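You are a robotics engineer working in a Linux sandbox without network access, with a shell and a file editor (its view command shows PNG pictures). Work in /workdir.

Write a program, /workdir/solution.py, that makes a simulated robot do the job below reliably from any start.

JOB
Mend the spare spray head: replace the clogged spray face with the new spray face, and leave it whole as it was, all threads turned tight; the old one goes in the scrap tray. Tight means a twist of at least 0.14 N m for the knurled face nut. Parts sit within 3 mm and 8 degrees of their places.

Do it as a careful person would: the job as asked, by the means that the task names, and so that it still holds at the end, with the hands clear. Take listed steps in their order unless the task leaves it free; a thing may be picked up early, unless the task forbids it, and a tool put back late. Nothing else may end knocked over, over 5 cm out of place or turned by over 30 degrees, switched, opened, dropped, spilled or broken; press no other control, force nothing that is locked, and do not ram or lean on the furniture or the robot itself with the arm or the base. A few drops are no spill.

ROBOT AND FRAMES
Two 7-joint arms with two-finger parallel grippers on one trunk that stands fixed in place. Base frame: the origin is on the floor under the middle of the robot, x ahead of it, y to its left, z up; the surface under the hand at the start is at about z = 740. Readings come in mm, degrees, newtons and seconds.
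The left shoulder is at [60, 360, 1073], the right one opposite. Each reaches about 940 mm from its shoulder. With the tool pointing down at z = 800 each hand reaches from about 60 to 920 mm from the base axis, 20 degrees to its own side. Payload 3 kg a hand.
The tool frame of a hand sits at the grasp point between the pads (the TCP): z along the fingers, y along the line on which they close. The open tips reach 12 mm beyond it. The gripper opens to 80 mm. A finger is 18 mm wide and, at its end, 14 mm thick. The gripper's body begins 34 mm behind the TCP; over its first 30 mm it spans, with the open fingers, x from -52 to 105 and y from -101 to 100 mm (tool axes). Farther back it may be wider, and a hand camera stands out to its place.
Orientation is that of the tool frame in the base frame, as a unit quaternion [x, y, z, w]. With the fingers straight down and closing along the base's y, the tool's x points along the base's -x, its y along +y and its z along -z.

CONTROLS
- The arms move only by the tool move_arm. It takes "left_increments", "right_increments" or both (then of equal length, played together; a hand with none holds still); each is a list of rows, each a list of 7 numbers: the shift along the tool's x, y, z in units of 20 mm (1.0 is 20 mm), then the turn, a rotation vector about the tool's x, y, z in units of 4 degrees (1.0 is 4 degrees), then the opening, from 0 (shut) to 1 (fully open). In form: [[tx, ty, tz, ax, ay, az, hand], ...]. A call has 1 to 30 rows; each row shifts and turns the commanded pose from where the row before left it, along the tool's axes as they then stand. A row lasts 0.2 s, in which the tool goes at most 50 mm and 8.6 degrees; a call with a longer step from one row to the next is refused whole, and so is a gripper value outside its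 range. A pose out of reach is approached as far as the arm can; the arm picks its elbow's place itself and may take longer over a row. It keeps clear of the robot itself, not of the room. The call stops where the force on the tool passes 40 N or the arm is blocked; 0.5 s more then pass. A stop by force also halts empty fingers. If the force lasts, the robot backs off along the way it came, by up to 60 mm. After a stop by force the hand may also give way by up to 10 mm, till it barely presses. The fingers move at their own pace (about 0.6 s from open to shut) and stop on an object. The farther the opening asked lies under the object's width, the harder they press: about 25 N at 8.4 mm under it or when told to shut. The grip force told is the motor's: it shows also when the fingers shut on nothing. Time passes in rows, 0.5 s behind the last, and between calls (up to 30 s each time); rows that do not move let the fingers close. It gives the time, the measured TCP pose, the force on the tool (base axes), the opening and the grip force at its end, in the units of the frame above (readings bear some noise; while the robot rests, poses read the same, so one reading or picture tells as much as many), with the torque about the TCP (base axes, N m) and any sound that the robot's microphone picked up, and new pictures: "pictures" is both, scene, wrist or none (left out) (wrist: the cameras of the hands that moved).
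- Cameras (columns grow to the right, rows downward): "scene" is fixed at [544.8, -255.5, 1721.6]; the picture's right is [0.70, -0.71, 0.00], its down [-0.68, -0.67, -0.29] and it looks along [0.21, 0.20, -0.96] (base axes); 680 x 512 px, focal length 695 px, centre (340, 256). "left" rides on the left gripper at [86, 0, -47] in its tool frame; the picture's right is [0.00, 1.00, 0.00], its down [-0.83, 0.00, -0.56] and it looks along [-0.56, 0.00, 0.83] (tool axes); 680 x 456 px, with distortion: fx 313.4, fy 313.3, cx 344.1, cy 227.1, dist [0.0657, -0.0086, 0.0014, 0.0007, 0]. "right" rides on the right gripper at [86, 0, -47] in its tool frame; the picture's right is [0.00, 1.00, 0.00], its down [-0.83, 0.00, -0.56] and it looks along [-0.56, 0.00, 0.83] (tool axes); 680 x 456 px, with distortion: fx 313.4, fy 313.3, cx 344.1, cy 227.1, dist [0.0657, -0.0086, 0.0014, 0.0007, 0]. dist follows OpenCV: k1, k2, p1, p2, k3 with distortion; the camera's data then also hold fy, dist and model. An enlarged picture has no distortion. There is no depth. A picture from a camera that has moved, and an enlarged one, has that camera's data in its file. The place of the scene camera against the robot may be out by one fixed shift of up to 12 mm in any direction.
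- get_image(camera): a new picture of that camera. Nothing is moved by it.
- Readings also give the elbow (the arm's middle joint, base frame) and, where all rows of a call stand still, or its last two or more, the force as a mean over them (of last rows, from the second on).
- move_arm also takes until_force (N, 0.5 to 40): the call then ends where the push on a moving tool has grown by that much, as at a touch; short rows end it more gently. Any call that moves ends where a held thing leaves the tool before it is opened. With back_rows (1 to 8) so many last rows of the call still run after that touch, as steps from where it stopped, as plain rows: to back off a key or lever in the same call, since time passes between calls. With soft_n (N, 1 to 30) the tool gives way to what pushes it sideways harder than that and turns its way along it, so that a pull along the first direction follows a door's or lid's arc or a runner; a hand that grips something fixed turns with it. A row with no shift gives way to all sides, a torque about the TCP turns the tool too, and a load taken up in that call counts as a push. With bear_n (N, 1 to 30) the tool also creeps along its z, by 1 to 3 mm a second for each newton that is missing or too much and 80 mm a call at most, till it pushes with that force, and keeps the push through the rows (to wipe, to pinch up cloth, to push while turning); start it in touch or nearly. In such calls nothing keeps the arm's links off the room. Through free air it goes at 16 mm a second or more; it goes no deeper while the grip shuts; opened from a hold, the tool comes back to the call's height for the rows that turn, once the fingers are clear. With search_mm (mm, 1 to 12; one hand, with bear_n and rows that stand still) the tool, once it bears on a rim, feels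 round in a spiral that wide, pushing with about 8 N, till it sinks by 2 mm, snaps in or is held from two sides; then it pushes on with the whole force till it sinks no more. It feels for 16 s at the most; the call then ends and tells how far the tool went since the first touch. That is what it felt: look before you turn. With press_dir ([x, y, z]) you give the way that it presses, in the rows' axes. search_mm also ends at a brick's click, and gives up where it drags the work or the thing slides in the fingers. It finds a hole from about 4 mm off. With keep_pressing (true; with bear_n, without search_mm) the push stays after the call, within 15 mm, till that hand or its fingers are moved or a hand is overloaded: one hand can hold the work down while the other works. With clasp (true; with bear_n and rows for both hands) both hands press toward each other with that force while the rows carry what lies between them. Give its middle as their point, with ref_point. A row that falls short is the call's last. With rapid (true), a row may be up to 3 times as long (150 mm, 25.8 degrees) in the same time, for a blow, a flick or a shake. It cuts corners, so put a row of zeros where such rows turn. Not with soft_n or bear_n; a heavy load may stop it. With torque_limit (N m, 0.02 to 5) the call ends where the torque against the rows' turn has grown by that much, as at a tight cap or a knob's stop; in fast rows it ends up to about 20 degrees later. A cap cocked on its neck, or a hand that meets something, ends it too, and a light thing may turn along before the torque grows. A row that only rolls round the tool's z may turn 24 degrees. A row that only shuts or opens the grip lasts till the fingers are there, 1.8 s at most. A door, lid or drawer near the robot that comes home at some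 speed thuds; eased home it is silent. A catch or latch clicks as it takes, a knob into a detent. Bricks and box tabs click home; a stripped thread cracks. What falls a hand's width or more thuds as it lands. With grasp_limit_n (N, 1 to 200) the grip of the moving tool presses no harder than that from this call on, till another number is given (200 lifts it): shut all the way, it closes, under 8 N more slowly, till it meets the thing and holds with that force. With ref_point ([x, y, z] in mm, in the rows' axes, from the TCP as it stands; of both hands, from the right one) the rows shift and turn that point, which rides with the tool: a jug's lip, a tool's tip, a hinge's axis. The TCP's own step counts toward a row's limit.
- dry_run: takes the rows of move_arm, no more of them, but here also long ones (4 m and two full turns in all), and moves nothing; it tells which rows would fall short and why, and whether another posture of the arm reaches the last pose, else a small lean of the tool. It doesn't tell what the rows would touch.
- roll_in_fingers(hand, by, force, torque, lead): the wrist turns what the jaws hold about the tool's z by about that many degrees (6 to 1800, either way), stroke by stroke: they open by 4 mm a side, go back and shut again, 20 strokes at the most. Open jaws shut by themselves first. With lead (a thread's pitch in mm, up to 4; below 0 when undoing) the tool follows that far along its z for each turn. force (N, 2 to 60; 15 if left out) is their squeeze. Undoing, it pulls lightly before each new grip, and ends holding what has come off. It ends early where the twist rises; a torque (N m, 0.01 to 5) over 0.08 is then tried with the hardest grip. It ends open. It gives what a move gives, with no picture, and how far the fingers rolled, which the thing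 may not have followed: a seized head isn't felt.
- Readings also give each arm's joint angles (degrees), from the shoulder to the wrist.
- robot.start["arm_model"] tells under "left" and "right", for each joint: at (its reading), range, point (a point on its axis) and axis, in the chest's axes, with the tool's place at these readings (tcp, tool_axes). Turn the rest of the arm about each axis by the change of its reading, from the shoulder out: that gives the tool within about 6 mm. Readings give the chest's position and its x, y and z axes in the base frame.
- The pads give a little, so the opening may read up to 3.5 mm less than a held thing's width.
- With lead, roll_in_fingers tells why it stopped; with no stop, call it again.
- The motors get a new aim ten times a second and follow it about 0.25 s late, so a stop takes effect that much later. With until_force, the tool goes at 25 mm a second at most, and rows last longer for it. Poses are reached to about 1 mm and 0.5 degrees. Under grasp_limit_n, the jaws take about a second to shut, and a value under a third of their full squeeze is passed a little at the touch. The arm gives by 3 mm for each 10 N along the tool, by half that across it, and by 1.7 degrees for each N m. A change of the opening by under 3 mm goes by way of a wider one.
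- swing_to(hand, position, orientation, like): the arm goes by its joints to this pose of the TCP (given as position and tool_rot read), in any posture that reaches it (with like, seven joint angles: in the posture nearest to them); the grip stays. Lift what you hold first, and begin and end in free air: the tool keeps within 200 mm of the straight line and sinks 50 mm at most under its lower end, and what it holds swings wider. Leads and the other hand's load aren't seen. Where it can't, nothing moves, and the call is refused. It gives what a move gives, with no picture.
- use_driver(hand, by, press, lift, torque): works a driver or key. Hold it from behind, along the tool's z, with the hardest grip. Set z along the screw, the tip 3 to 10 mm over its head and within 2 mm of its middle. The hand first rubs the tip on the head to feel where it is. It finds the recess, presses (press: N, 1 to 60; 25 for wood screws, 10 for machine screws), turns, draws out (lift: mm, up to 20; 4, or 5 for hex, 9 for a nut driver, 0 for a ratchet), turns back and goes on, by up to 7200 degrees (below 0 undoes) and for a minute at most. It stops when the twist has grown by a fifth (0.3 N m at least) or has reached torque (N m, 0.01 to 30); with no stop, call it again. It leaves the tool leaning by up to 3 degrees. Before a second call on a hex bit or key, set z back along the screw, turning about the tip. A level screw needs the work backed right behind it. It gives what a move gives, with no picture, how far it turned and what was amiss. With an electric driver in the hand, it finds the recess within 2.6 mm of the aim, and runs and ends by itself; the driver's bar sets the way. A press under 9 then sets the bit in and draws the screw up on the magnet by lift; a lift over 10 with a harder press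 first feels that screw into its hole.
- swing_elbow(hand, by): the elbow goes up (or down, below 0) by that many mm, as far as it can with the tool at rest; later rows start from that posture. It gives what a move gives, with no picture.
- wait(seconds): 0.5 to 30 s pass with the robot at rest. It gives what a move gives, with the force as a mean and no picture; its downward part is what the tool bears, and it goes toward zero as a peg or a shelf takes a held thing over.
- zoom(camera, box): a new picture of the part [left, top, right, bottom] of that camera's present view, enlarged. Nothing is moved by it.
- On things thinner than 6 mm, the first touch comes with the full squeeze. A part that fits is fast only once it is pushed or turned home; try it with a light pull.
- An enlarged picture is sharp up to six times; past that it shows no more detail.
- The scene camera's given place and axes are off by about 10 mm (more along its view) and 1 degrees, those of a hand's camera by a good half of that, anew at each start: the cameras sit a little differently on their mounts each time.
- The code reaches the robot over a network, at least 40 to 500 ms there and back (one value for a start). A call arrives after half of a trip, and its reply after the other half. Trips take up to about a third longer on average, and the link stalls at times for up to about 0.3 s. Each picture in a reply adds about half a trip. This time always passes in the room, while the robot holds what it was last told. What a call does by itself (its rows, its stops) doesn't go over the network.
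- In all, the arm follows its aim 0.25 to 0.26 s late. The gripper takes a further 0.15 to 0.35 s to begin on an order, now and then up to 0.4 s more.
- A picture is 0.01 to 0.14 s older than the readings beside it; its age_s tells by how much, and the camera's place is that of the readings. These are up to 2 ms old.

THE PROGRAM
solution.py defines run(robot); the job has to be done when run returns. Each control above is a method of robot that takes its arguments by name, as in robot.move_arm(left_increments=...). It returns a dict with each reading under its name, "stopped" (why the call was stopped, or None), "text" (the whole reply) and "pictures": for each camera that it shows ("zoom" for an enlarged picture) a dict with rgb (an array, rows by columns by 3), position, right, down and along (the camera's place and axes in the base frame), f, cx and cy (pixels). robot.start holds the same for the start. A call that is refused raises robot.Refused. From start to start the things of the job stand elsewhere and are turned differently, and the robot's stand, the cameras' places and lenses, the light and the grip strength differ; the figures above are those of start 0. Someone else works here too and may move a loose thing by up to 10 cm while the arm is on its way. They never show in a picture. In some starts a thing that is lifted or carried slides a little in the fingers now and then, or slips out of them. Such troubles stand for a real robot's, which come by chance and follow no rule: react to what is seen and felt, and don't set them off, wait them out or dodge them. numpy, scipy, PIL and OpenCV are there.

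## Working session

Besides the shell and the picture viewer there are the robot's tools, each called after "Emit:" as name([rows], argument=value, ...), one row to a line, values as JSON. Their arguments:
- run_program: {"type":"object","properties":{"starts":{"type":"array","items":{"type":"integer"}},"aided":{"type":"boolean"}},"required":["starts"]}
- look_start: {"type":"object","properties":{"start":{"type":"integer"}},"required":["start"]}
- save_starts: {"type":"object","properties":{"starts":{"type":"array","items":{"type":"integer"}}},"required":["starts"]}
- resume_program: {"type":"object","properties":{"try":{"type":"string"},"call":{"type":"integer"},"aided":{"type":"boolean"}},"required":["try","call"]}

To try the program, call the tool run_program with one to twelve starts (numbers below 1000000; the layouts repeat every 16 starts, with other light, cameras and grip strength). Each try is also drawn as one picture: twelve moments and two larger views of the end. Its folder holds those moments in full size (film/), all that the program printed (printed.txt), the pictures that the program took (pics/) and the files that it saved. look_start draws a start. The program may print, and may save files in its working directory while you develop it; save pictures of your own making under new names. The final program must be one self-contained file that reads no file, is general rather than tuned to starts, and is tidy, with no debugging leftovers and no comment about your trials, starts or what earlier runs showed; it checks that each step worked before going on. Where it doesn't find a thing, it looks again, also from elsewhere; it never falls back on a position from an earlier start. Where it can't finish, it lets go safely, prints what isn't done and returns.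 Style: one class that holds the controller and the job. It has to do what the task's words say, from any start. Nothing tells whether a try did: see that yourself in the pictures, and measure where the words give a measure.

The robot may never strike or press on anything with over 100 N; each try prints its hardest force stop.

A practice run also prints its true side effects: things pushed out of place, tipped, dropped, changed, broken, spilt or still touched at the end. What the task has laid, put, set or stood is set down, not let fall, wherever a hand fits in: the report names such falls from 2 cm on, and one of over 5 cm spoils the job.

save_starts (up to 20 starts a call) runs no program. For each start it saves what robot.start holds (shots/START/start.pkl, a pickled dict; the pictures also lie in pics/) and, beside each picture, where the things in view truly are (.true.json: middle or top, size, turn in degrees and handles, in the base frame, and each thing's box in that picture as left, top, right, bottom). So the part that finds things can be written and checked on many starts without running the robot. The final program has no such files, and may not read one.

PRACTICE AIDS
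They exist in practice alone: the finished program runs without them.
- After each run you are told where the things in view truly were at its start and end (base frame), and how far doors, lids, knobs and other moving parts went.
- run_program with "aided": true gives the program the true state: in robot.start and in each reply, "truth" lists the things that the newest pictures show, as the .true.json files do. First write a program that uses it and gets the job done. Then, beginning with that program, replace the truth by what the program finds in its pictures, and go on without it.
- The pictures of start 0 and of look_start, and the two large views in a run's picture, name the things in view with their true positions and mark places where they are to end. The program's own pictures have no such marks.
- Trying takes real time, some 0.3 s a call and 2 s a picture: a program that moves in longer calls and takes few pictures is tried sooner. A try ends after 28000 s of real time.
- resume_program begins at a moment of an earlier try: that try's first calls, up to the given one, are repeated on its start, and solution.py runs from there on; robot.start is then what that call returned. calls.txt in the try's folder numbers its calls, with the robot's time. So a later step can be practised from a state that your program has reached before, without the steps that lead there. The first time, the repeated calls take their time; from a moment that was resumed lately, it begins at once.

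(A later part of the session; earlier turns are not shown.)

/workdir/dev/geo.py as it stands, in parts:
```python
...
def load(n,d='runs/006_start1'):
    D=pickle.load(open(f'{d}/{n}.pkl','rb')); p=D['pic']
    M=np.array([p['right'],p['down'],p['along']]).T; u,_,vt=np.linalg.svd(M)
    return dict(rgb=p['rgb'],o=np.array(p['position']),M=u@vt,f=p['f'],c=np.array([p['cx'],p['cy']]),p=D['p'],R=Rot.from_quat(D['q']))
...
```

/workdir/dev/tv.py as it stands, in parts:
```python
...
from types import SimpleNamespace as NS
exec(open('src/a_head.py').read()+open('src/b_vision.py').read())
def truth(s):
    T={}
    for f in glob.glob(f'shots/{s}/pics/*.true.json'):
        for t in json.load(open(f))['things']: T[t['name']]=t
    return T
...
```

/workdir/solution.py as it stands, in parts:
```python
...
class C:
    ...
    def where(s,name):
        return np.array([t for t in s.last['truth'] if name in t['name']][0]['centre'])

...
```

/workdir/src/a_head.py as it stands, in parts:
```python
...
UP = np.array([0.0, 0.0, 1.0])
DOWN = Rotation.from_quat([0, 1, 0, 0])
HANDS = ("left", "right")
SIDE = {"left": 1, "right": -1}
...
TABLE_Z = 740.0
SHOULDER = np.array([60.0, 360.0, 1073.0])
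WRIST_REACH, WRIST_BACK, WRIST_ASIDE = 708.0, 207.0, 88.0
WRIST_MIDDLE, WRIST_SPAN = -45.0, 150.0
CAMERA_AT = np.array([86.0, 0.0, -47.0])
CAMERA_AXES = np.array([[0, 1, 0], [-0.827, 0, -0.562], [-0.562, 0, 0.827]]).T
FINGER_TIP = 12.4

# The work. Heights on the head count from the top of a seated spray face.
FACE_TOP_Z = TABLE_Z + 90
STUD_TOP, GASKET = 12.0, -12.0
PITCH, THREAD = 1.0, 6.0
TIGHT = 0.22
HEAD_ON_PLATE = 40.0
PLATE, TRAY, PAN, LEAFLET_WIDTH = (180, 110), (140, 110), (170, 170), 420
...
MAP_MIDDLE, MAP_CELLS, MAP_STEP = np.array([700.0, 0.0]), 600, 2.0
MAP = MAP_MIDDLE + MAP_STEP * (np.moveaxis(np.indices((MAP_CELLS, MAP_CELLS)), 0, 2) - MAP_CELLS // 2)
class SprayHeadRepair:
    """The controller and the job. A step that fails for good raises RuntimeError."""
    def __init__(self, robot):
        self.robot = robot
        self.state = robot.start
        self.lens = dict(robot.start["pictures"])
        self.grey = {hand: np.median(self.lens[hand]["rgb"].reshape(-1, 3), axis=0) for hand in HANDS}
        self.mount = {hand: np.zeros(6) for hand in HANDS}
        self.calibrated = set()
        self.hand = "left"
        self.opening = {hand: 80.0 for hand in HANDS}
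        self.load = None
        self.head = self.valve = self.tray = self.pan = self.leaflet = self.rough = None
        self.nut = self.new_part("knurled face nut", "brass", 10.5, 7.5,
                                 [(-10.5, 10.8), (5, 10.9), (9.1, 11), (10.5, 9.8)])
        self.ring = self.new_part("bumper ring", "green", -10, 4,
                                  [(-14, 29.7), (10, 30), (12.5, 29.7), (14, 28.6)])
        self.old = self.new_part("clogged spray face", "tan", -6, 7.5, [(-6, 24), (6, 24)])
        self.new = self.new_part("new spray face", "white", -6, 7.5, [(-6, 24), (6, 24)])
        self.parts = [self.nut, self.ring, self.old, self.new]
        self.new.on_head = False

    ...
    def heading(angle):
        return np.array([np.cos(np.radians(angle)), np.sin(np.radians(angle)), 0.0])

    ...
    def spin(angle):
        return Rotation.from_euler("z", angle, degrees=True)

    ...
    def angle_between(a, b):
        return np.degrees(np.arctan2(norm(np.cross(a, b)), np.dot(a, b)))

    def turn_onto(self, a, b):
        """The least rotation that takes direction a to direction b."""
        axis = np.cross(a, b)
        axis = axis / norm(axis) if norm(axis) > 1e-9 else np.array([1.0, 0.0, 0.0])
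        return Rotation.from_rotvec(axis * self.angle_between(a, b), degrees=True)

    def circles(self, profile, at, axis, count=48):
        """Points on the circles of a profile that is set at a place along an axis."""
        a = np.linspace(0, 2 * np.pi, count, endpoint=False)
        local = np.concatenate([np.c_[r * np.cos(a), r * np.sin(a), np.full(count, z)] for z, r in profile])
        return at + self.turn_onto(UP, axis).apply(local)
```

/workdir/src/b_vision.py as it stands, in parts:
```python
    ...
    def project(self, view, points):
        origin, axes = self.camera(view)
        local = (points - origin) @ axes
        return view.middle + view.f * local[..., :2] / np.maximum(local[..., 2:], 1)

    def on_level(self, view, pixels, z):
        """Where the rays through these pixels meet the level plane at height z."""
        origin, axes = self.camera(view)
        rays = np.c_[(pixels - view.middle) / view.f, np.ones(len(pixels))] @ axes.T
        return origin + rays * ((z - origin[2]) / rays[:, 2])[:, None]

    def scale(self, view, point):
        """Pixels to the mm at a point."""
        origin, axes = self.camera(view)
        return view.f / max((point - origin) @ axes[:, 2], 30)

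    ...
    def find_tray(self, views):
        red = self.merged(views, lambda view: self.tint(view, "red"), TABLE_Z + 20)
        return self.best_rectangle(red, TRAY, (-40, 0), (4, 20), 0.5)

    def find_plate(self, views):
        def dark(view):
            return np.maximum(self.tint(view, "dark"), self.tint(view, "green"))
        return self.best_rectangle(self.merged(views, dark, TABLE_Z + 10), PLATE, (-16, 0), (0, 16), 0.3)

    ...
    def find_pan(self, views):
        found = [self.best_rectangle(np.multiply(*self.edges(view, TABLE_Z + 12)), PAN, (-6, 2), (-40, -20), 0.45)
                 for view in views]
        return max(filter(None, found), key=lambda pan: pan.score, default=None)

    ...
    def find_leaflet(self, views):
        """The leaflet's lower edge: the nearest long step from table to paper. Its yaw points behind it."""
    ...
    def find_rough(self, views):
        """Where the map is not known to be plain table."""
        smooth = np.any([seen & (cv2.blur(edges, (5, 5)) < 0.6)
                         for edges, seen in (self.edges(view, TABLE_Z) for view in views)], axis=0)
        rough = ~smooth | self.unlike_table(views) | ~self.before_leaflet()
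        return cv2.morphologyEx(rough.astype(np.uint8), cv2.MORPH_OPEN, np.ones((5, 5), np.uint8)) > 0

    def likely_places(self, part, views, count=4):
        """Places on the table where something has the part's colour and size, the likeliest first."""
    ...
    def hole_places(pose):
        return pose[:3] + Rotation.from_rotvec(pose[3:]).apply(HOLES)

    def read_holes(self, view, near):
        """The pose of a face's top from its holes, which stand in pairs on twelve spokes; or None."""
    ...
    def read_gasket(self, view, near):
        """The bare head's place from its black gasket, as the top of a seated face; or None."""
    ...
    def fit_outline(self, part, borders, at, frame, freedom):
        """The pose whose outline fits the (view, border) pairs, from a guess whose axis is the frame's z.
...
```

View /tmp/a.png

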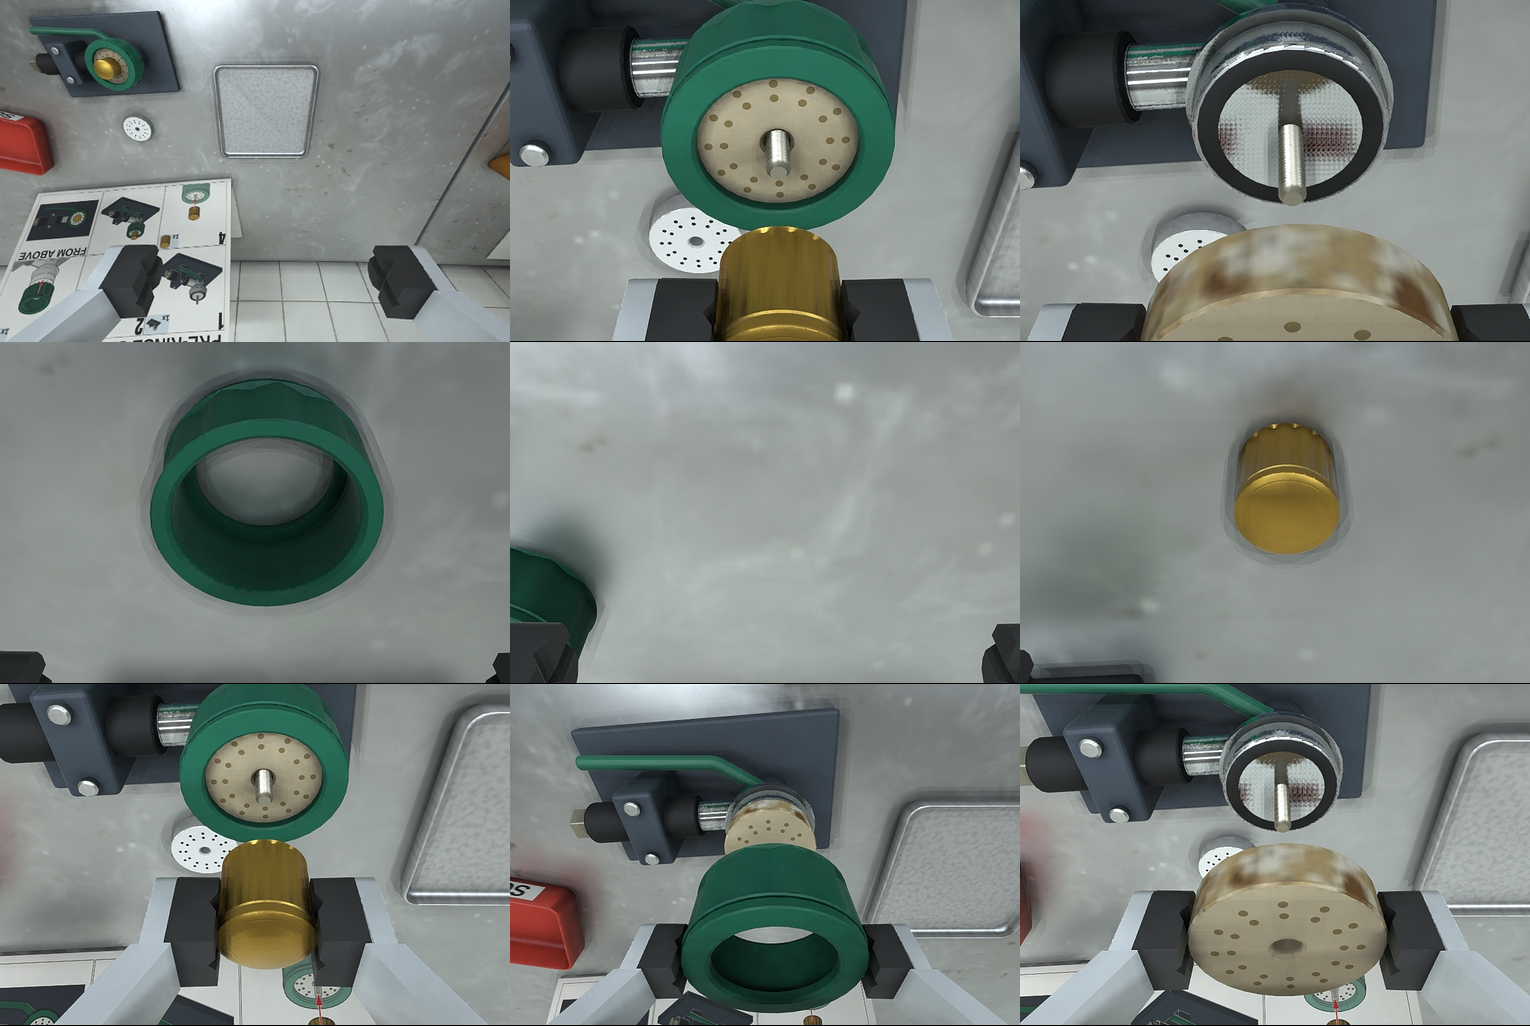

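```bash
cd /workdir && python3 - <<'EOF'
import re
p='src/a_head.py'; s=open(p).read()
s=s.replace('''FINGER_TIP = 12.4
''','''FINGER_TIP = 12.4
REST = np.array([420.0, 430.0, 1080.0])
VANTAGES = np.array([[500.0, 170.0, 1120.0], [600.0, 280.0, 1080.0], [440.0, 60.0, 1060.0]])
TRIES = 6
''')
s=s.replace('''PITCH, THREAD = 1.0, 6.0
''','''PITCH, THREAD, STROKE = 1.0, 6.0, 240.0
''')
s=s.replace('''        self.calibrated = set()
        self.hand = "left"
''','''        self.hand = self.main = "left"
''')
s=s.replace('''self.head = self.valve = self.tray = self.pan = self.leaflet = self.rough = None''','''self.head = self.plate = self.tray = self.pan = self.leaflet = self.rough = None''')
s=s.replace('"brass", 10.5, 7.5,','"brass", 10.5, 8.5,').replace('"green", -10, 4,','"green", -10, 1.5,')
open(p,'w').write(s)
EOF
cat > src/c_motion.py <<'EOF'

    # ------------------------------------------------------------------ reach and room

    @staticmethod
    def from_shoulder(hand, point):
        return point - SHOULDER * [1, SIDE[hand], 1]

    def bearing(self, hand, point):
        x, y, _ = self.from_shoulder(hand, point)
        return np.degrees(np.arctan2(y, x))

    def attitude(self, point, wrist, lean=0.0):
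        """The tool's orientation at a point, by the last joint's angle and the lean of its tip outward."""
        bearing = self.bearing(self.hand, point)
        return (Rotation.from_rotvec(self.heading(bearing - 90) * lean, degrees=True)
                * self.spin(bearing + SIDE[self.hand] * wrist) * DOWN)

    def lean_and_yaw(self, turn):
        lean = self.turn_onto(-UP, turn.apply(UP))
        return lean.as_rotvec(degrees=True), (lean.inv() * turn * DOWN.inv()).as_rotvec(degrees=True)[2]

    def wrist_angle(self, hand, position, turn):
        """About where the last joint stands at a pose."""
        angle = SIDE[hand] * (self.lean_and_yaw(turn)[1] - self.bearing(hand, position))
        return (angle - WRIST_MIDDLE + 180) % 360 - 180 + WRIST_MIDDLE

    def wrist_place(self, hand, position, turn):
        along = turn.apply(UP)
        outward = np.cross(np.cross(along, self.from_shoulder(hand, position - WRIST_BACK * along)), along)
        return position - WRIST_BACK * along - WRIST_ASIDE * outward / norm(outward)

    def reaches(self, hand, position, turn):
        stretch = norm(self.from_shoulder(hand, self.wrist_place(hand, position, turn)))
        return 250 < stretch < WRIST_REACH and abs(self.wrist_angle(hand, position, turn) - WRIST_MIDDLE) < WRIST_SPAN

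    def hand_points(self, hand, position, turn, opening):
        """Points on the fingers, the gripper's body, the wrist and the load at a pose."""
        finger = [(0, FINGER_TIP), (7, FINGER_TIP), (14, FINGER_TIP), (0, 0), (16, 0), (20, -12), (28, -24)]
        fingers = [(x, side * (opening / 2 + y), z) for x, side, (y, z) in product((-9, 0, 9), (-1, 1), finger)]
        points = [position + turn.apply(np.r_[fingers, GRIPPER_BODY]),
                  self.circles([(-55, 30), (-35, 65)], self.wrist_place(hand, position, turn), UP, 10)]
        if self.load:
            points.append(self.circles(self.load.part.profile[[0, -1]], position + turn.apply(self.load.offset),
                                       turn.apply(self.load.axis), 16))
        return np.concatenate(points)

    def obstacles(self, skip=None):
        """What stands on the table, as rounded boxes: rows of x, y, yaw, half length, half width, radius, top."""
        boxes = []

        def add(origin, yaw, along, across, height, radius=0):
            middle = origin + np.mean(along) * self.heading(yaw) + np.mean(across) * self.heading(yaw + 90)
            boxes.append([*middle[:2], yaw, np.ptp(along) / 2, np.ptp(across) / 2, radius, TABLE_Z + height])

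        if self.plate:
            add(self.head, self.plate.yaw, (-50, 130), (-55, 55), 12)
            add(self.head, self.plate.yaw, (0, 130), (-46, -20), 45)
            add(self.head, self.plate.yaw, (0, 125), (-18, 18), 60)
            add(self.head, self.plate.yaw, (58, 88), (-29, 29), 68)
            add(self.head, 0, (0, 0), (0, 0), 111 if self.nut.on_head else 102, 30)
        for dish, (length, width), height in ((self.tray, TRAY, 32), (self.pan, PAN, 14)):
            for side in (-1, 1) if dish else ():
                add(dish.at, dish.yaw, side * (length / 2 - np.array([0, 6])), (-width / 2, width / 2), height)
                add(dish.at, dish.yaw, (-length / 2, length / 2), side * (width / 2 - np.array([0, 6])), height)
        for height in range(0, 270, 30) if self.leaflet else ():
            add(self.leaflet.at, self.leaflet.yaw, (0.73 * height, 220), (-LEAFLET_WIDTH / 2 - 15, LEAFLET_WIDTH / 2 + 15),
                height + 30)
        for part in self.parts:
            if part is not skip and not part.on_head and part.at is not None and not self.holds(part):
                add(part.at, 0, (0, 0), (0, 0), part.at[2] + self.depth(part, part.axis) - TABLE_Z, part.radius + 2)
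        return np.array(boxes).reshape(-1, 7)

    @staticmethod
    def depth(part, axis):
        """How far a part reaches below its middle."""
        return part.half * abs(axis[2]) + part.radius * norm(axis[:2])

    @staticmethod
    def gaps(points, boxes):
        """The level distance of each point from each box."""
        offset = (points[:, 0, None] - boxes[:, 0] + 1j * (points[:, 1, None] - boxes[:, 1]))
        offset *= np.exp(-1j * np.radians(boxes[:, 2]))
        along, across = abs(offset.real) - boxes[:, 3], abs(offset.imag) - boxes[:, 4]
        outside = np.hypot(np.maximum(along, 0), np.maximum(across, 0))
        return outside + np.minimum(np.maximum(along, across), 0) - boxes[:, 5]

    def clearance(self, points, boxes):
        return np.maximum(self.gaps(points, boxes), points[:, 2, None] - boxes[:, 6]).min(initial=100)

    def within(self, thing, size, point, margin=0):
        """Whether a point lies over a rectangle, by a margin."""
        if thing is None:
            return False
        return bool(np.all(abs(self.spin(-thing.yaw).apply(point - thing.at)[:2]) < np.array(size) / 2 - margin))

    def floor_at(self, point):
        """The height of what a thing lies on at a point."""
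        if self.within(self.plate, PLATE, point):
            return TABLE_Z + 12
        return TABLE_Z + 4 * (self.within(self.tray, TRAY, point) or self.within(self.pan, PAN, point))

    # ------------------------------------------------------------------ moving

    def reading(self, name):
        return self.state[f"{self.hand}_{name}"]

    def pose(self):
        return np.array(self.reading("position")), Rotation.from_quat(self.reading("tool_rot"))

    def holds(self, part):
        return self.load is not None and self.load.part is part

    def play(self, rows, **options):
        """Plays rows of mm and degrees in the tool frame, and tells whether they were stopped."""
        rows = [[*map(float, row / [20, 20, 20, 4, 4, 4]), self.opening[self.hand] / 80] for row in rows]
        for first in range(0, len(rows), 30):
            self.state = self.robot.move_arm(**{f"{self.hand}_increments": rows[first:first + 30]}, pictures="none",
                                             **options)
            self.check_load()
            if self.state["stopped"]:
                return True
        return False

    def check_load(self):
        """Notes where the load is, and raises LookupError if it has left the fingers."""
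        if self.load:
            part, (position, turn) = self.load.part, self.pose()
            part.at, part.axis = position + turn.apply(self.load.offset), turn.apply(self.load.axis)
            if self.reading("opening") < 0.7 * 2 * part.radius:
                self.load = None
                raise LookupError(f"the {part.name} has left the fingers")

    def follow(self, poses, step=40.0, hold=0, **options):
        """Goes through (position, turn) pairs in straight lines."""
        rows, (here, turn) = [], self.pose()
        for there, next_turn in poses:
            twist = (turn.inv() * next_turn).as_rotvec(degrees=True)
            count = int(max(1, np.ceil(norm(there - here) / step), np.ceil(norm(twist) / 8)))
            for done in range(count):
                axes = turn * Rotation.from_rotvec(twist * done / count, degrees=True)
                rows.append(np.r_[axes.inv().apply(there - here), twist] / count)
            here, turn = there, next_turn
        return self.play(rows + [np.zeros(6)] * hold, **options)

    def rise(self, height, step=20.0, **options):
        position, turn = self.pose()
        return self.follow([(position + height * UP, turn)], step, **options)

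    def settle(self, position, turn, tolerance=0.8):
        """Corrects the pose until it is within the tolerance or no longer improves."""
        for _ in range(6):
            here = self.pose()[0]
            if norm(position - here) < tolerance or self.follow([(here + 0.75 * (position - here), turn)], 10):
                return

    def roll(self, angle, lead=PITCH, step=24.0, hold=0, **options):
        count = int(np.ceil(abs(angle) / step))
        return self.play([np.array([0, 0, lead * angle / 360, 0, 0, angle]) / count] * count + [np.zeros(6)] * hold,
                         **options)

    def set_grip(self, opening):
        if opening:
            self.load = None
        self.opening[self.hand] = opening
        self.play([np.zeros(6)])

    def force(self):
        """The mean force on the tool at rest."""
        self.play([np.zeros(6)] * 3)
        return np.array(self.reading("mean force"))

    def travel(self, target, turn):
        """Goes to a pose over what stands on the table, and carries a load no higher than it must."""
        hand, (start, start_turn), boxes = self.hand, self.pose(), self.obstacles()
        (first_lean, first_yaw), (lean, yaw) = self.lean_and_yaw(start_turn), self.lean_and_yaw(turn)
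        swing = (SIDE[hand] * (self.wrist_angle(hand, target, turn) - self.reading("joint angles")[6])
                 + self.bearing(hand, target) - self.bearing(hand, start))
        yaw += 360 * round((first_yaw + swing - yaw) / 360)
        way = norm((target - start)[:2])
        count = int(max(1, np.ceil(way / 30), np.ceil((abs(yaw - first_yaw) + norm(lean - first_lean)) / 7.9)))
        path = [(start + share * (target - start),
                 Rotation.from_rotvec(first_lean + share * (lean - first_lean), degrees=True)
                 * self.spin(first_yaw + share * (yaw - first_yaw)) * DOWN) for share in np.linspace(0, 1, count + 1)]
        heights = []
        for position, axes in path:
            points = self.hand_points(hand, position, axes, self.reading("opening") if self.load else 80)
            floor = np.where(self.gaps(points, boxes) < 18, boxes[:, 6] + 10, 0).max(axis=1, initial=0)
            floor = np.maximum(floor, TABLE_Z + (40 if self.load or way < 60 else 125))
            heights.append(position[2] + max(0, (floor - points[:, 2]).max()))
        if count > 1:
            heights = [max(heights[max(0, i - 1):i + 2]) for i in range(count + 1)]
            path = [(np.r_[position[:2], height], axes) for (position, axes), height in zip(path, heights)]
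        path = [pose for pose in [*path, (target, turn)] if norm(pose[0] - start) > 1 or pose[1] is not path[0][1]]
        if self.follow(path, 32 if self.load else 45):
            self.rise(40)
            raise LookupError("something is in the hand's way")
        if norm(self.pose()[0] - target) > 15:
            raise LookupError("the hand does not get to its place")

    def switch(self, hand):
        """Goes on with that hand, and takes the other out of its way."""
        if hand != self.hand:
            self.rest()
            self.hand = hand

    def rest(self):
        self.opening[self.hand] = 80
        self.travel(REST * [1, SIDE[self.hand], 1], DOWN)
EOF
python3 - <<'EOF'
p='/workdir/src/a_head.py'; s=open(p).read()
s=s.replace('''FINGER_TIP = 12.4
''','''FINGER_TIP = 12.4
GRIPPER_BODY = np.array(list(product(np.linspace(-52, 105, 9), np.linspace(-101, 101, 11), (-34, -95))))
''')
open(p,'w').write(s)
EOF
cat > src/d_look.py <<'EOF'

    # ------------------------------------------------------------------ looking

    def look(self, point=None, size=45):
        """A view from the hand's camera: the whole, or enlarged to size mm around a point."""
        if point is None:
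            return self.as_view(self.robot.get_image(camera=self.hand)["pictures"][self.hand], self.hand)
        (position, turn), lens = self.pose(), self.lens[self.hand]
        local = (turn.inv().apply(point - position) - CAMERA_AT) @ CAMERA_AXES - self.mount[self.hand][:3]
        ray = local[:2] / local[2]
        pixel = np.array([lens["cx"], lens["cy"]]) + lens["f"] * ray * (1 + lens["dist"][0] * ray @ ray)
        whole = np.array(lens["rgb"].shape[1::-1])
        half = whole * np.clip(size * lens["f"] / local[2] / whole[1], 0.084, 0.49)
        pixel = np.clip(pixel, half, whole - half)
        box = [int(edge) for edge in (*(pixel - half), *(pixel + half))]
        return self.as_view(self.robot.zoom(camera=self.hand, box=box)["pictures"]["zoom"], self.hand)

    def hover(self, point, distance, wrist=None, aside=0.0):
        """Points the open hand at a place from a distance, leaning no more than its reach asks for."""
        if wrist is None:
            wrist = np.clip(self.wrist_angle(self.hand, *self.pose()), WRIST_MIDDLE - 120, WRIST_MIDDLE + 120)
        self.opening[self.hand], boxes = 80, self.obstacles()
        for farther, lean in product((0, 40, 80, 160), (0, 10, 20, 30, 40)):
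            turn = self.attitude(point, wrist, lean)
            position = point + turn.apply([0, aside, -distance - farther])
            if (self.reaches(self.hand, position, turn)
                    and self.clearance(self.hand_points(self.hand, position, turn, 80), boxes) > 15):
                return self.travel(position, turn)
        raise LookupError("a place is too far off to look at")

    def nearest_hand(self, point):
        return min(HANDS, key=lambda hand: norm(self.from_shoulder(hand, point)))

    def survey(self, attempt):
        """Views of the whole table, from other places at each attempt."""
        views = []
        for hand in sorted(HANDS, key=lambda hand: hand != self.hand):
            self.switch(hand)
            self.opening[hand] = 80
            self.travel(VANTAGES[attempt % len(VANTAGES)] * [1, SIDE[hand], 1], DOWN)
            views.append(self.look())
        return views

    def map_table(self, views):
        self.leaflet = self.find_leaflet(views) or self.leaflet
        self.tray = self.find_tray(views) or self.tray
        self.pan = self.find_pan(views) or self.pan
        self.rough = self.find_rough(views)

    def set_head(self, at):
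        self.head = at
        self.plate.at = np.r_[at[:2], TABLE_Z] + HEAD_ON_PLATE * self.heading(self.plate.yaw)
        for part in self.parts:
            if part.on_head:
                part.at, part.axis = at + part.seat * UP, UP

    def read_head(self, near):
        """The head's place by the face on it, or by its gasket where it is bare; None if it is not seen."""
        view = self.look(near, 45)
        if not (self.old.on_head or self.new.on_head):
            return self.read_gasket(view, near)
        face = self.read_holes(view, near)
        return np.r_[face.at[:2], near[2]] if face and abs(face.at[2] - near[2]) < 15 else None

    def find_head(self):
        """Finds the valve's plate, and the head at one of its ends. Gives the views of the table."""
        for attempt in range(len(VANTAGES)):
            views = self.survey(attempt)
            self.leaflet = self.leaflet or self.find_leaflet(views)
            plate = self.find_plate(views)
            if plate is None:
                continue
            middle = np.r_[plate.at[:2], FACE_TOP_Z]
            self.switch(self.nearest_hand(middle))
            self.hover(middle, 100, 0)
            for end in (-1, 1):
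                head = self.read_head(middle + end * HEAD_ON_PLATE * self.heading(plate.yaw))
                if head is not None:
                    plate.yaw += 180 * ((head - middle) @ self.heading(plate.yaw) > 0)
                    self.plate = plate
                    self.set_head(head)
                    return views
        raise RuntimeError("the spray head is not found")

    def measure_head(self):
        """Measures the head again from where the hand is."""
        head = self.read_head(self.head)
        if head is None:
            self.head_lost = True
            raise LookupError("the spray head is not where it was")
        self.set_head(head)

    def calibrate(self):
        """Solves how the hand's camera sits on its mount, from the old face's holes seen from several sides."""
        hand, faces = self.hand, []
        for distance, wrist, aside in ((70, 30, 0), (140, -30, 70), (140, -100, -70), (70, -150, 0)):
            self.hover(self.head, distance, wrist, aside)
            face = self.read_holes(self.look(self.head, 42), self.head)
            if face and norm(face.at - self.head) < 30:
                faces.append(face)
        if len(faces) < 3:
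            self.head_lost = True
            raise LookupError("the spray head is not where it was")

        def misses(x):
            self.mount[hand], rows = x[:6], []
            for face in faces:
                phase = x[8] + np.pi / 6 * round((face.pose[5] - x[8]) / (np.pi / 6))
                holes = self.hole_places(np.r_[x[6:8], FACE_TOP_Z, 0, 0, phase])[face.index]
                rows.append((self.project(face.view, holes) - face.pixels) / self.scale(face.view, self.head))
            return np.r_[np.concatenate(rows).ravel(), 0.1 * x[:6] / [6, 6, 6, 0.6, 0.6, 0.6]]

        x = least_squares(misses, np.r_[np.zeros(6), self.head[:2], faces[0].pose[5]], x_scale="jac").x
        if np.std(misses(x)) > 0.3:
            self.mount[hand] = np.zeros(6)
            raise LookupError("the views of the spray head do not agree")
        self.set_head(np.r_[x[6:8], FACE_TOP_Z])

    def read_part(self, part, near):
        """Measures a loose part near a place from where the hand is; tells whether it is there."""
        near = np.r_[near[:2], self.floor_at(near) + part.half]
        view = self.look(near, part.radius + 28)
        if part in (self.old, self.new):
            face = self.read_holes(view, near + part.half * UP)
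            if face is None or face.tint != part.tint:
                return False
            part.at, part.axis = face.at - part.half * face.axis, UP
            return True
        border = self.border(view, part, near)
        if border is None:
            return False
        near = self.on_level(view, border.mean(axis=0)[None], near[2])[0]
        fit = self.fit_outline(part, [(view, border)], near, Rotation.identity(), [20, 20, 0.05, 0.2, 0.2])
        if fit.fit < 0.7:
            return False
        part.at, part.axis = fit.at, UP
        return True

    def locate(self, part):
        """Looks for a loose part where it was last, then all over the table."""
        def seen_at(place):
            place = np.r_[place[:2], TABLE_Z + part.half]
            if not self.reaches(self.hand, place + 100 * UP, self.attitude(place, 0, 20)):
                self.switch(self.nearest_hand(place))
            self.hover(place, 130)
            return self.read_part(part, place)

        if part.at is not None and seen_at(part.at):
            return
        if part.at is not None and any(map(seen_at, self.likely_places(part, [self.look()], 2))):
            return
        for attempt in range(len(VANTAGES)):
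            views = self.survey(attempt)
            self.map_table(views)
            if any(map(seen_at, self.likely_places(part, views))):
                return
        raise RuntimeError(f"the {part.name} is not found")

    def measure_load(self):
        """Measures how the part lies in the fingers."""
        part, (position, turn) = self.load.part, self.pose()
        view = self.look(part.at, part.radius + 16)
        if part in (self.old, self.new):
            face = self.read_holes(view, part.at + part.half * part.axis)
            found = face and Record(at=face.at - part.half * face.axis, axis=face.axis)
        else:
            border = self.border(view, part, part.at, within=10)
            found = border is not None and self.fit_outline(part, [(view, border)], part.at, turn * DOWN,
                                                            [3, 0.3, 3, 0.5, 8])
        if not found:
            raise LookupError(f"the {part.name} lies askew in the fingers")
        self.load.offset, self.load.axis = turn.inv().apply(found.at - position), turn.inv().apply(found.axis)
        self.check_load()
EOF
cat > src/e_job.py <<'EOF'

    # ------------------------------------------------------------------ taking and setting down

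    def best_of(self, choices, opening, boxes):
        """The (cost, hand, position, turn) with most room for its cost that is in reach; or None."""
        best, most = None, -np.inf
        for cost, hand, position, turn in sorted(choices, key=lambda choice: choice[0]):
            if 20 - cost <= most:
                break
            if self.reaches(hand, position, turn) and self.reaches(hand, position + 60 * UP, turn):
                room = min(20, self.clearance(self.hand_points(hand, position, turn, opening), boxes))
                wound = abs(self.wrist_angle(hand, position, turn) - WRIST_MIDDLE) / 40
                if room > 1 and room - cost - wound > most:
                    best, most = Record(hand=hand, position=position, turn=turn, room=room), room - cost - wound
        return best

    @staticmethod
    def jaw_for(part):
        return min(80, 2 * part.radius + 20)

    def plan_grasp(self, part, wanted):
        """How to take a loose part: best upright and with the wanted hand."""
        floor = part.at[2] - self.depth(part, part.axis)
        boxes = self.obstacles(skip=part)
        choices = []
        for hand, yaw, tilt in product(HANDS, range(0, 360, 10), (0, -10, 10, -15, 15, -20, 20, -25, 25, 30, 35)):
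            turn = self.spin(yaw) * DOWN * Rotation.from_euler("y", tilt, degrees=True)
            tips = FINGER_TIP * np.cos(np.radians(tilt)) + 9 * abs(np.sin(np.radians(tilt)))
            position = np.r_[part.at[:2], max(part.at[2] + part.grip, floor + tips + 1.2)]
            choices.append((14 * (hand != wanted or tilt != 0) + abs(tilt) / 2, hand, position, turn))
        grasp = self.best_of(choices, self.jaw_for(part), boxes[boxes[:, 6] > floor + 3])
        if grasp is None:
            raise RuntimeError(f"no hand can get at the {part.name}")
        return grasp

    def close_on(self, part):
        self.set_grip(0)
        if abs(self.reading("opening") + 0.8 - 2 * part.radius) > 3:
            self.set_grip(self.jaw_for(part))
            self.rise(40)
            raise LookupError(f"the fingers missed the {part.name}")
        position, turn = self.pose()
        self.load = Record(part=part, offset=turn.inv().apply(part.at - position) * [1, 0, 1],
                           axis=turn.inv().apply(part.axis))

    def reach_round(self, part, position, turn):
        """Lowers the open fingers round a part."""
        self.opening[self.hand] = self.jaw_for(part)
        above = np.r_[position[:2], part.at[2] + self.depth(part, part.axis) + FINGER_TIP + 8]
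        if self.follow([(above, turn)], 12) or self.follow([(position + UP, turn)], 5, until_force=6):
            self.rise(40)
            raise LookupError(f"the fingers met something at the {part.name}")
        self.settle(position, turn)

    def pick_up(self, part, wanted):
        """Takes a loose part up, with the wanted hand if that can be done."""
        for _ in range(3):
            grasp, before = self.plan_grasp(part, wanted), part.at
            self.switch(grasp.hand)
            self.opening[self.hand] = 80
            self.travel(grasp.position + 60 * UP, grasp.turn)
            if not self.read_part(part, part.at):
                self.locate(part)
            elif norm(part.at - before) < 4:
                self.reach_round(part, grasp.position + (part.at - before) * [1, 1, 0], grasp.turn)
                self.close_on(part)
                self.rise(30)
                return
        raise LookupError(f"the {part.name} does not stay in its place")

    def put_poses(self, place, cost=0.0):
        """The poses that set the load down level at a place."""
        turn = self.pose()[1]
        level = self.turn_onto(turn.apply(self.load.axis), UP) * turn
        middle = np.r_[place[:2], self.floor_at(place) + self.load.part.half]
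        turns = (self.spin(yaw) * level for yaw in range(-180, 180, 20))
        return [(cost + abs(yaw) / 30, self.hand, middle - turn.apply(self.load.offset), turn)
                for yaw, turn in zip(range(-180, 180, 20), turns)]

    def set_down(self, put):
        """Lowers the load by feel at a planned pose and lets go; tells whether it found its floor there."""
        part = self.load.part
        self.travel(put.position + 42 * UP, put.turn)
        if not self.follow([(put.position + 12 * UP, put.turn)], 5, until_force=4):
            self.follow([(put.position - 8 * UP, put.turn)], 2, until_force=3)
        if self.pose()[0][2] > put.position[2] + 14:
            self.rise(40)
            return False
        self.set_grip(min(80, 2 * part.radius + 14))
        part.at, part.axis = np.r_[part.at[:2], self.floor_at(part.at) + part.half], UP
        self.rise(50)
        return True

    def park(self, hands=()):
        """Sets the load down on plain table nearby, where this hand and the given ones reach it upright."""
        part = self.load.part
        for _ in range(3):
            boxes = self.obstacles()
            plain = cv2.distanceTransform((~self.rough).astype(np.uint8), cv2.DIST_L2, 3) * MAP_STEP
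            spots = np.c_[MAP[::10, ::10].reshape(-1, 2), np.full((MAP_CELLS // 10) ** 2, TABLE_Z)]
            room = np.minimum(plain[::10, ::10].ravel(), self.gaps(spots, boxes).min(axis=1))
            stretch = np.max([norm(self.from_shoulder(hand, spots)[:, :2], axis=1) for hand in (self.hand, *hands)], axis=0)
            cost = (norm(spots - part.at, axis=1) / 25 + np.maximum(0, 90 - room) / 4
                    + np.maximum(0, stretch - 680) / 12 + np.maximum(0, 500 - spots[:, 0]) / 8)
            cost[(room < part.radius + 20) | (stretch > 770)] = np.inf
            choices = [choice for i in np.argsort(cost)[:25] if cost[i] < np.inf
                       for choice in self.put_poses(spots[i], cost[i])]
            put = self.best_of(choices, self.jaw_for(part), boxes)
            if put is None:
                break
            if self.set_down(put):
                return
            self.rough |= norm(MAP - put.position[:2], axis=2) < 70
        raise RuntimeError(f"there is no room to set the {part.name} down")

    def fetch(self, part):
        """Gets a loose part upright into the main hand, by way of the table if it lies out of its reach."""
        for _ in range(3):
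            self.pick_up(part, self.main)
            if self.hand == self.main and self.angle_between(self.load.axis, -UP) < 5:
                return
            self.park([self.main])
        raise LookupError(f"the {part.name} does not get into the right hand")

    # ------------------------------------------------------------------ work on the head

    def over_head(self, wrist=0.0):
        """Brings the open main hand over the head, and measures the head."""
        self.switch(self.main)
        self.hover(self.head, 65, wrist)
        self.measure_head()

    def grip_on_head(self, part, wrist=0.0):
        self.over_head(wrist)
        self.reach_round(part, part.at + part.grip * UP, self.attitude(self.head, wrist))
        self.close_on(part)

    def comes_off(self):
        """Tries the held part with a light pull, and goes back if it is fast."""
        before = self.pose()[0][2]
        self.rise(3.5, 2, hold=3)
        if self.pose()[0][2] > before + 1.5 and self.reading("mean force")[2] > -3.5:
            return True
        self.rise(-3.5, 2)
        return False

    def grip_nut_anew(self, wrist, height):
        """Lets go of the nut, winds the wrist to that angle and grips it again at a height over its seat."""
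        nut = self.nut
        self.set_grip(36)
        self.roll(SIDE[self.hand] * (self.wrist_angle(self.hand, *self.pose()) - wrist), lead=0)
        nut.at = self.head + (nut.seat + height) * UP
        self.settle(nut.at + nut.grip * UP, self.attitude(self.head, wrist), 1.0)
        self.close_on(nut)

    def wound_for(self, way):
        """The wrist angle from which a stroke that tightens (1) or undoes (-1) begins."""
        return WRIST_MIDDLE + way * SIDE[self.hand] * STROKE / 2

    def unscrew(self):
        self.switch(self.main)
        self.grip_on_head(self.nut, self.wound_for(-1))
        for stroke in range(1, 17):
            self.roll(-STROKE)
            height = stroke * PITCH * STROKE / 360
            if height > THREAD - 1.5 and self.comes_off():
                return
            self.grip_nut_anew(self.wound_for(-1), min(height, THREAD))
        raise RuntimeError("the nut does not come off")

    def take_off(self, part):
        """Takes a part off the head and lifts it clear of the stud."""
        if part is self.nut:
            self.unscrew()
        else:
            self.grip_on_head(part)
            self.rise(10, 2)
        part.on_head = False
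        self.rise(self.head[2] + STUD_TOP + 10 + part.half - part.at[2], 8)
        self.measure_load()

    def lower_onto_head(self, part, wrist, entry, rest):
        """Brings the load over the head and lowers it by feel. Its underside meets the head at the
        height entry if it is off the middle, and comes to rest with its middle at the height rest."""
        turn = self.attitude(self.head, wrist)
        self.travel(self.head + (88 if part is self.ring else 60) * UP, turn)
        self.measure_head()
        self.measure_load()
        turn = self.turn_onto(turn.apply(self.load.axis), UP) * turn
        home = self.head + rest * UP - turn.apply(self.load.offset)
        above = home + (entry + part.half + 3 - rest) * UP
        self.follow([(above + 12 * UP, turn), (above, turn)], 10)
        self.settle(above, turn, 0.5)
        self.rise(home[2] - 3 - above[2], 2, until_force=4)
        if self.pose()[0][2] > (above[2] - 3 + home[2]) / 2:
            self.play([np.zeros(6)] * 3, bear_n=8, search_mm=4, press_dir=list(turn.inv().apply(-UP)))
        if self.pose()[0][2] > (above[2] - 3 + home[2]) / 2:
            self.rise(30)
            raise LookupError(f"the {part.name} does not go onto the head")

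    def press(self, force):
        """Pushes straight down until the hand bears with that force."""
        for _ in range(10):
            missing = force - self.force()[2]
            if missing < 1.5:
                return
            self.rise(-min(2, 0.3 * missing))

    def let_go_on_head(self, part):
        self.rise(0.3 * max(0, self.force()[2] - 1))
        self.set_grip(self.jaw_for(part))
        part.on_head = True
        self.rise(self.head[2] + 40 - self.pose()[0][2])
        self.over_head()

    def fit_face(self):
        self.fetch(self.new)
        self.lower_onto_head(self.new, 0, STUD_TOP, self.new.seat)
        self.press(10)
        self.let_go_on_head(self.new)

    def fit_ring(self):
        self.fetch(self.ring)
        self.lower_onto_head(self.ring, 0, 0, self.ring.seat)
        self.press(25)
        self.let_go_on_head(self.ring)

    def fit_nut(self):
        nut = self.nut
        self.fetch(nut)
        self.lower_onto_head(nut, self.wound_for(1), STUD_TOP, nut.seat + THREAD)
        self.press(3)
        nut.on_head = True
        for stroke in range(1, 17):
            if self.roll(STROKE, torque_limit=0.1, hold=2):
                break
            self.grip_nut_anew(self.wound_for(1), max(0, THREAD - stroke * PITCH * STROKE / 360))
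        self.tighten()
        self.let_go_on_head(nut)

    def tighten(self):
        pass

    def scrap(self):
        old = self.old
        if old.on_head:
            self.take_off(old)
        else:
            self.pick_up(old, self.nearest_hand(self.tray.at))
        put = self.best_of(self.put_poses(self.tray.at), 2 * old.radius + 14, self.obstacles())
        if put is None:
            self.park([self.nearest_hand(self.tray.at)])
            self.pick_up(old, self.nearest_hand(self.tray.at))
            put = self.best_of(self.put_poses(self.tray.at), 2 * old.radius + 14, self.obstacles())
        self.set_down(put)
        self.hover(old.at, 120)
        self.read_part(old, old.at)

    # ------------------------------------------------------------------ the job

    def prepare(self):
        views = self.find_head()
        self.main = self.nearest_hand(self.head)
        for hand in sorted(HANDS, key=lambda hand: hand == self.main):
            self.switch(hand)
            self.calibrate()
        self.map_table(views)
        self.new.at = next(iter(self.likely_places(self.new, views)), None)

    def strip(self, part):
        if part.on_head:
            self.take_off(part)
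            self.park()

    def attempt(self, step, part, *arguments):
        for _ in range(TRIES):
            try:
                return step(*arguments)
            except LookupError as trouble:
                print(f"Trying again: {trouble}.")
                if self.load:
                    self.park()
                if part and not part.on_head:
                    self.locate(part)
        raise RuntimeError("too many tries")

    def mend(self):
        self.attempt(self.prepare, None)
        self.attempt(self.strip, self.nut, self.nut)
        self.attempt(self.strip, self.ring, self.ring)
        self.attempt(self.scrap, self.old)
        self.attempt(self.fit_face, self.new)
        self.attempt(self.fit_ring, self.ring)
        self.attempt(self.fit_nut, self.nut)
        self.rest()
EOF
cat > src/z_tail.py <<'EOF'


def run(robot):
    SprayHeadRepair(robot).mend()
EOF
cat > dev/wrap.py <<'EOF'


import time as _time, pickle as _pickle, traceback as _tb
np.set_printoptions(precision=1, suppress=True, linewidth=200)
def _r(x):
    if isinstance(x, Record): return getattr(x,'name',None) or '{'+' '.join(f'{k}={_r(v)}' for k,v in vars(x).items() if k in('at','axis','fit','hand','position','room','yaw','score','tint'))+'}'
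    if isinstance(x, np.ndarray): return (str(x.round(2).tolist()) if abs(x).max()<=1.001 else str(x.round(1).tolist())) if x.size<8 else 'arr'
    if isinstance(x, Rotation): return 'R'+str((x*DOWN.inv()).as_euler('xyz',degrees=True).round().tolist())
    if isinstance(x, (list,tuple)): return '['+','.join(_r(y) for y in x[:4])+']'
    if isinstance(x, (float,np.floating)): return f'{x:.2f}'
    return str(x)[:40]
class Dev(SprayHeadRepair):
    level=0; truth={}; nview=0
    def note(self,*a): print(' '*self.level+' '.join(str(x) for x in a))
    def tr(self,*names):
        return ' '.join(f"{k[:9]}{[int(x) for x in t['centre']]}y{t['yaw']:.0f}t{t.get('tilt')}" for k,t in self.truth.items() if 'centre' in t and any(n in k for n in names))
    def take_truth(self,r):
        for t in r.get('truth',[]) or []: self.truth[t['name']]=t
    def play(self,rows,**o):
        try: return super().play(rows,**o)
        finally:
            L=self.state; h=self.hand; p,R=self.pose(); self.truth={}; self.take_truth(L)
            e=(R*DOWN.inv()).as_euler('xyz',degrees=True)
            ex=' | '.join(l[:150] for l in L['text'].split('\n') if not l.startswith(('time','left','right','chest','stops so far')))
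            F=L.get(h+'_mean force',L[h+'_contact_force']); j=L[h+'_joint angles']
            names=[self.load.part.name[:7]] if self.load else []
            self.note(f". t{L['time']:.0f} n{len(rows)} {h[0]} {p[0]:.1f},{p[1]:.1f},{p[2]:.1f} e{e[0]:.1f},{e[1]:.1f},{e[2]:.0f} F{F[0]:.1f},{F[1]:.1f},{F[2]:.1f} Tz{L[h+'_torque'][2]} o{L[h+'_opening']} g{L[h+'_grasp_force']} j{j[2]:.0f},{j[3]:.0f},{j[6]:.0f} {ex} {self.tr(*names,'valve')}")
    def as_view(self,picture,hand):
        v=super().as_view(picture,hand); Dev.nview+=1
        _pickle.dump(dict(pic=picture,hand=hand,mount=self.mount[hand].copy(),grey=self.grey[hand],opening=self.opening[hand],pose=(self.pose()[0],self.pose()[1].as_quat()),truth=dict(self.truth)),open(f'v{Dev.nview:03d}.pkl','wb'))
        self.note('view',Dev.nview); return v
def _wrap(name):
    f=getattr(Dev,name)
    def g(self,*a,**k):
        self.note('>',name,*[_r(x) for x in a if not (isinstance(x,Record) and hasattr(x,'rgb'))]); Dev.level+=1; t=_time.process_time()
        try: r=f(self,*a,**k)
        finally: Dev.level-=1
        extra=''
        if name in('read_part',): extra=_r(a[0].at)+_r(a[0].axis)+' true '+self.tr(a[0].name[:7])
        if name in('measure_load','close_on'): extra='offset '+_r(self.load.offset)+_r(self.load.axis)+' at '+_r(self.load.part.at)+' true '+self.tr(self.load.part.name[:7])
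        if name in('measure_head','calibrate'): extra=_r(self.head)+str(self.mount[self.hand].round(2).tolist())+' true '+self.tr('face','valve','ring','nut')
        if name=='map_table': extra=f'leaf{_r(self.leaflet)} tray{_r(self.tray)} pan{_r(self.pan)}'
        if r is not None or extra: self.note('<',name,_r(r),extra,f'cpu{_time.process_time()-t:.1f}')
        return r
    setattr(Dev,name,g)
def _wrap_all():
    for n in 'prepare find_head calibrate map_table measure_head read_part locate measure_load plan_grasp close_on pick_up set_down park fetch unscrew take_off lower_onto_head press fit_face fit_ring fit_nut tighten scrap comes_off fit_outline likely_places survey hover let_go_on_head drag_head right_up tumble find_tray'.split():
        if hasattr(Dev,n): _wrap(n)
EOF
cat > dev/exp_tighten.py <<'EOF'

def _tighten(self):
    self.grip_nut_anew(self.wound_for(1), 0)
    for i in range(16):
        self.roll(5, step=2.5, hold=3)
        T=[]
        for k in range(2):
            self.state=self.robot.wait(seconds=0.5); T.append(self.reading('torque')[2])
        self.note('torque',T,self.tr('nut','valve'), [k for k in self.state if 'mean' in k])
        if abs(np.mean(T))>0.3: break
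Dev.tighten=_tighten
_to=Dev.take_off
def _take_off(self,part):
    if part is self.ring:
        self.grip_on_head(part)
        for i in range(10): self.rise(1.2,hold=3)
        part.on_head=False
        self.rise(self.head[2] + STUD_TOP + 10 + part.half - part.at[2], 8); self.measure_load()
    else: _to(self,part)
Dev.take_off=_take_off
EOF
cat > dev/tail.py <<'EOF'

_wrap_all()
def run(robot):
    try: Dev(robot).mend()
    except Exception: print(_tb.format_exc())
EOF
cat > build.sh <<'EOF'
#!/bin/bash
# usage: build.sh [final | dev [extra files]]
cd /workdir
if [ "$1" = final ]; then cat src/a_head.py <(echo) src/b_vision.py src/c_motion.py src/d_look.py src/e_job.py src/z_tail.py > solution.py
else shift; cat src/a_head.py <(echo) src/b_vision.py src/c_motion.py src/d_look.py src/e_job.py dev/wrap.py "$@" dev/tail.py > solution.py; fi
python3 -m py_compile solution.py && wc -l solution.py; python3 -m pyflakes solution.py 2>/dev/null; rm -rf __pycache__
EOF
chmod +x build.sh; ./build.sh dev dev/exp_tighten.py
```

```text
1177 solution.py
```

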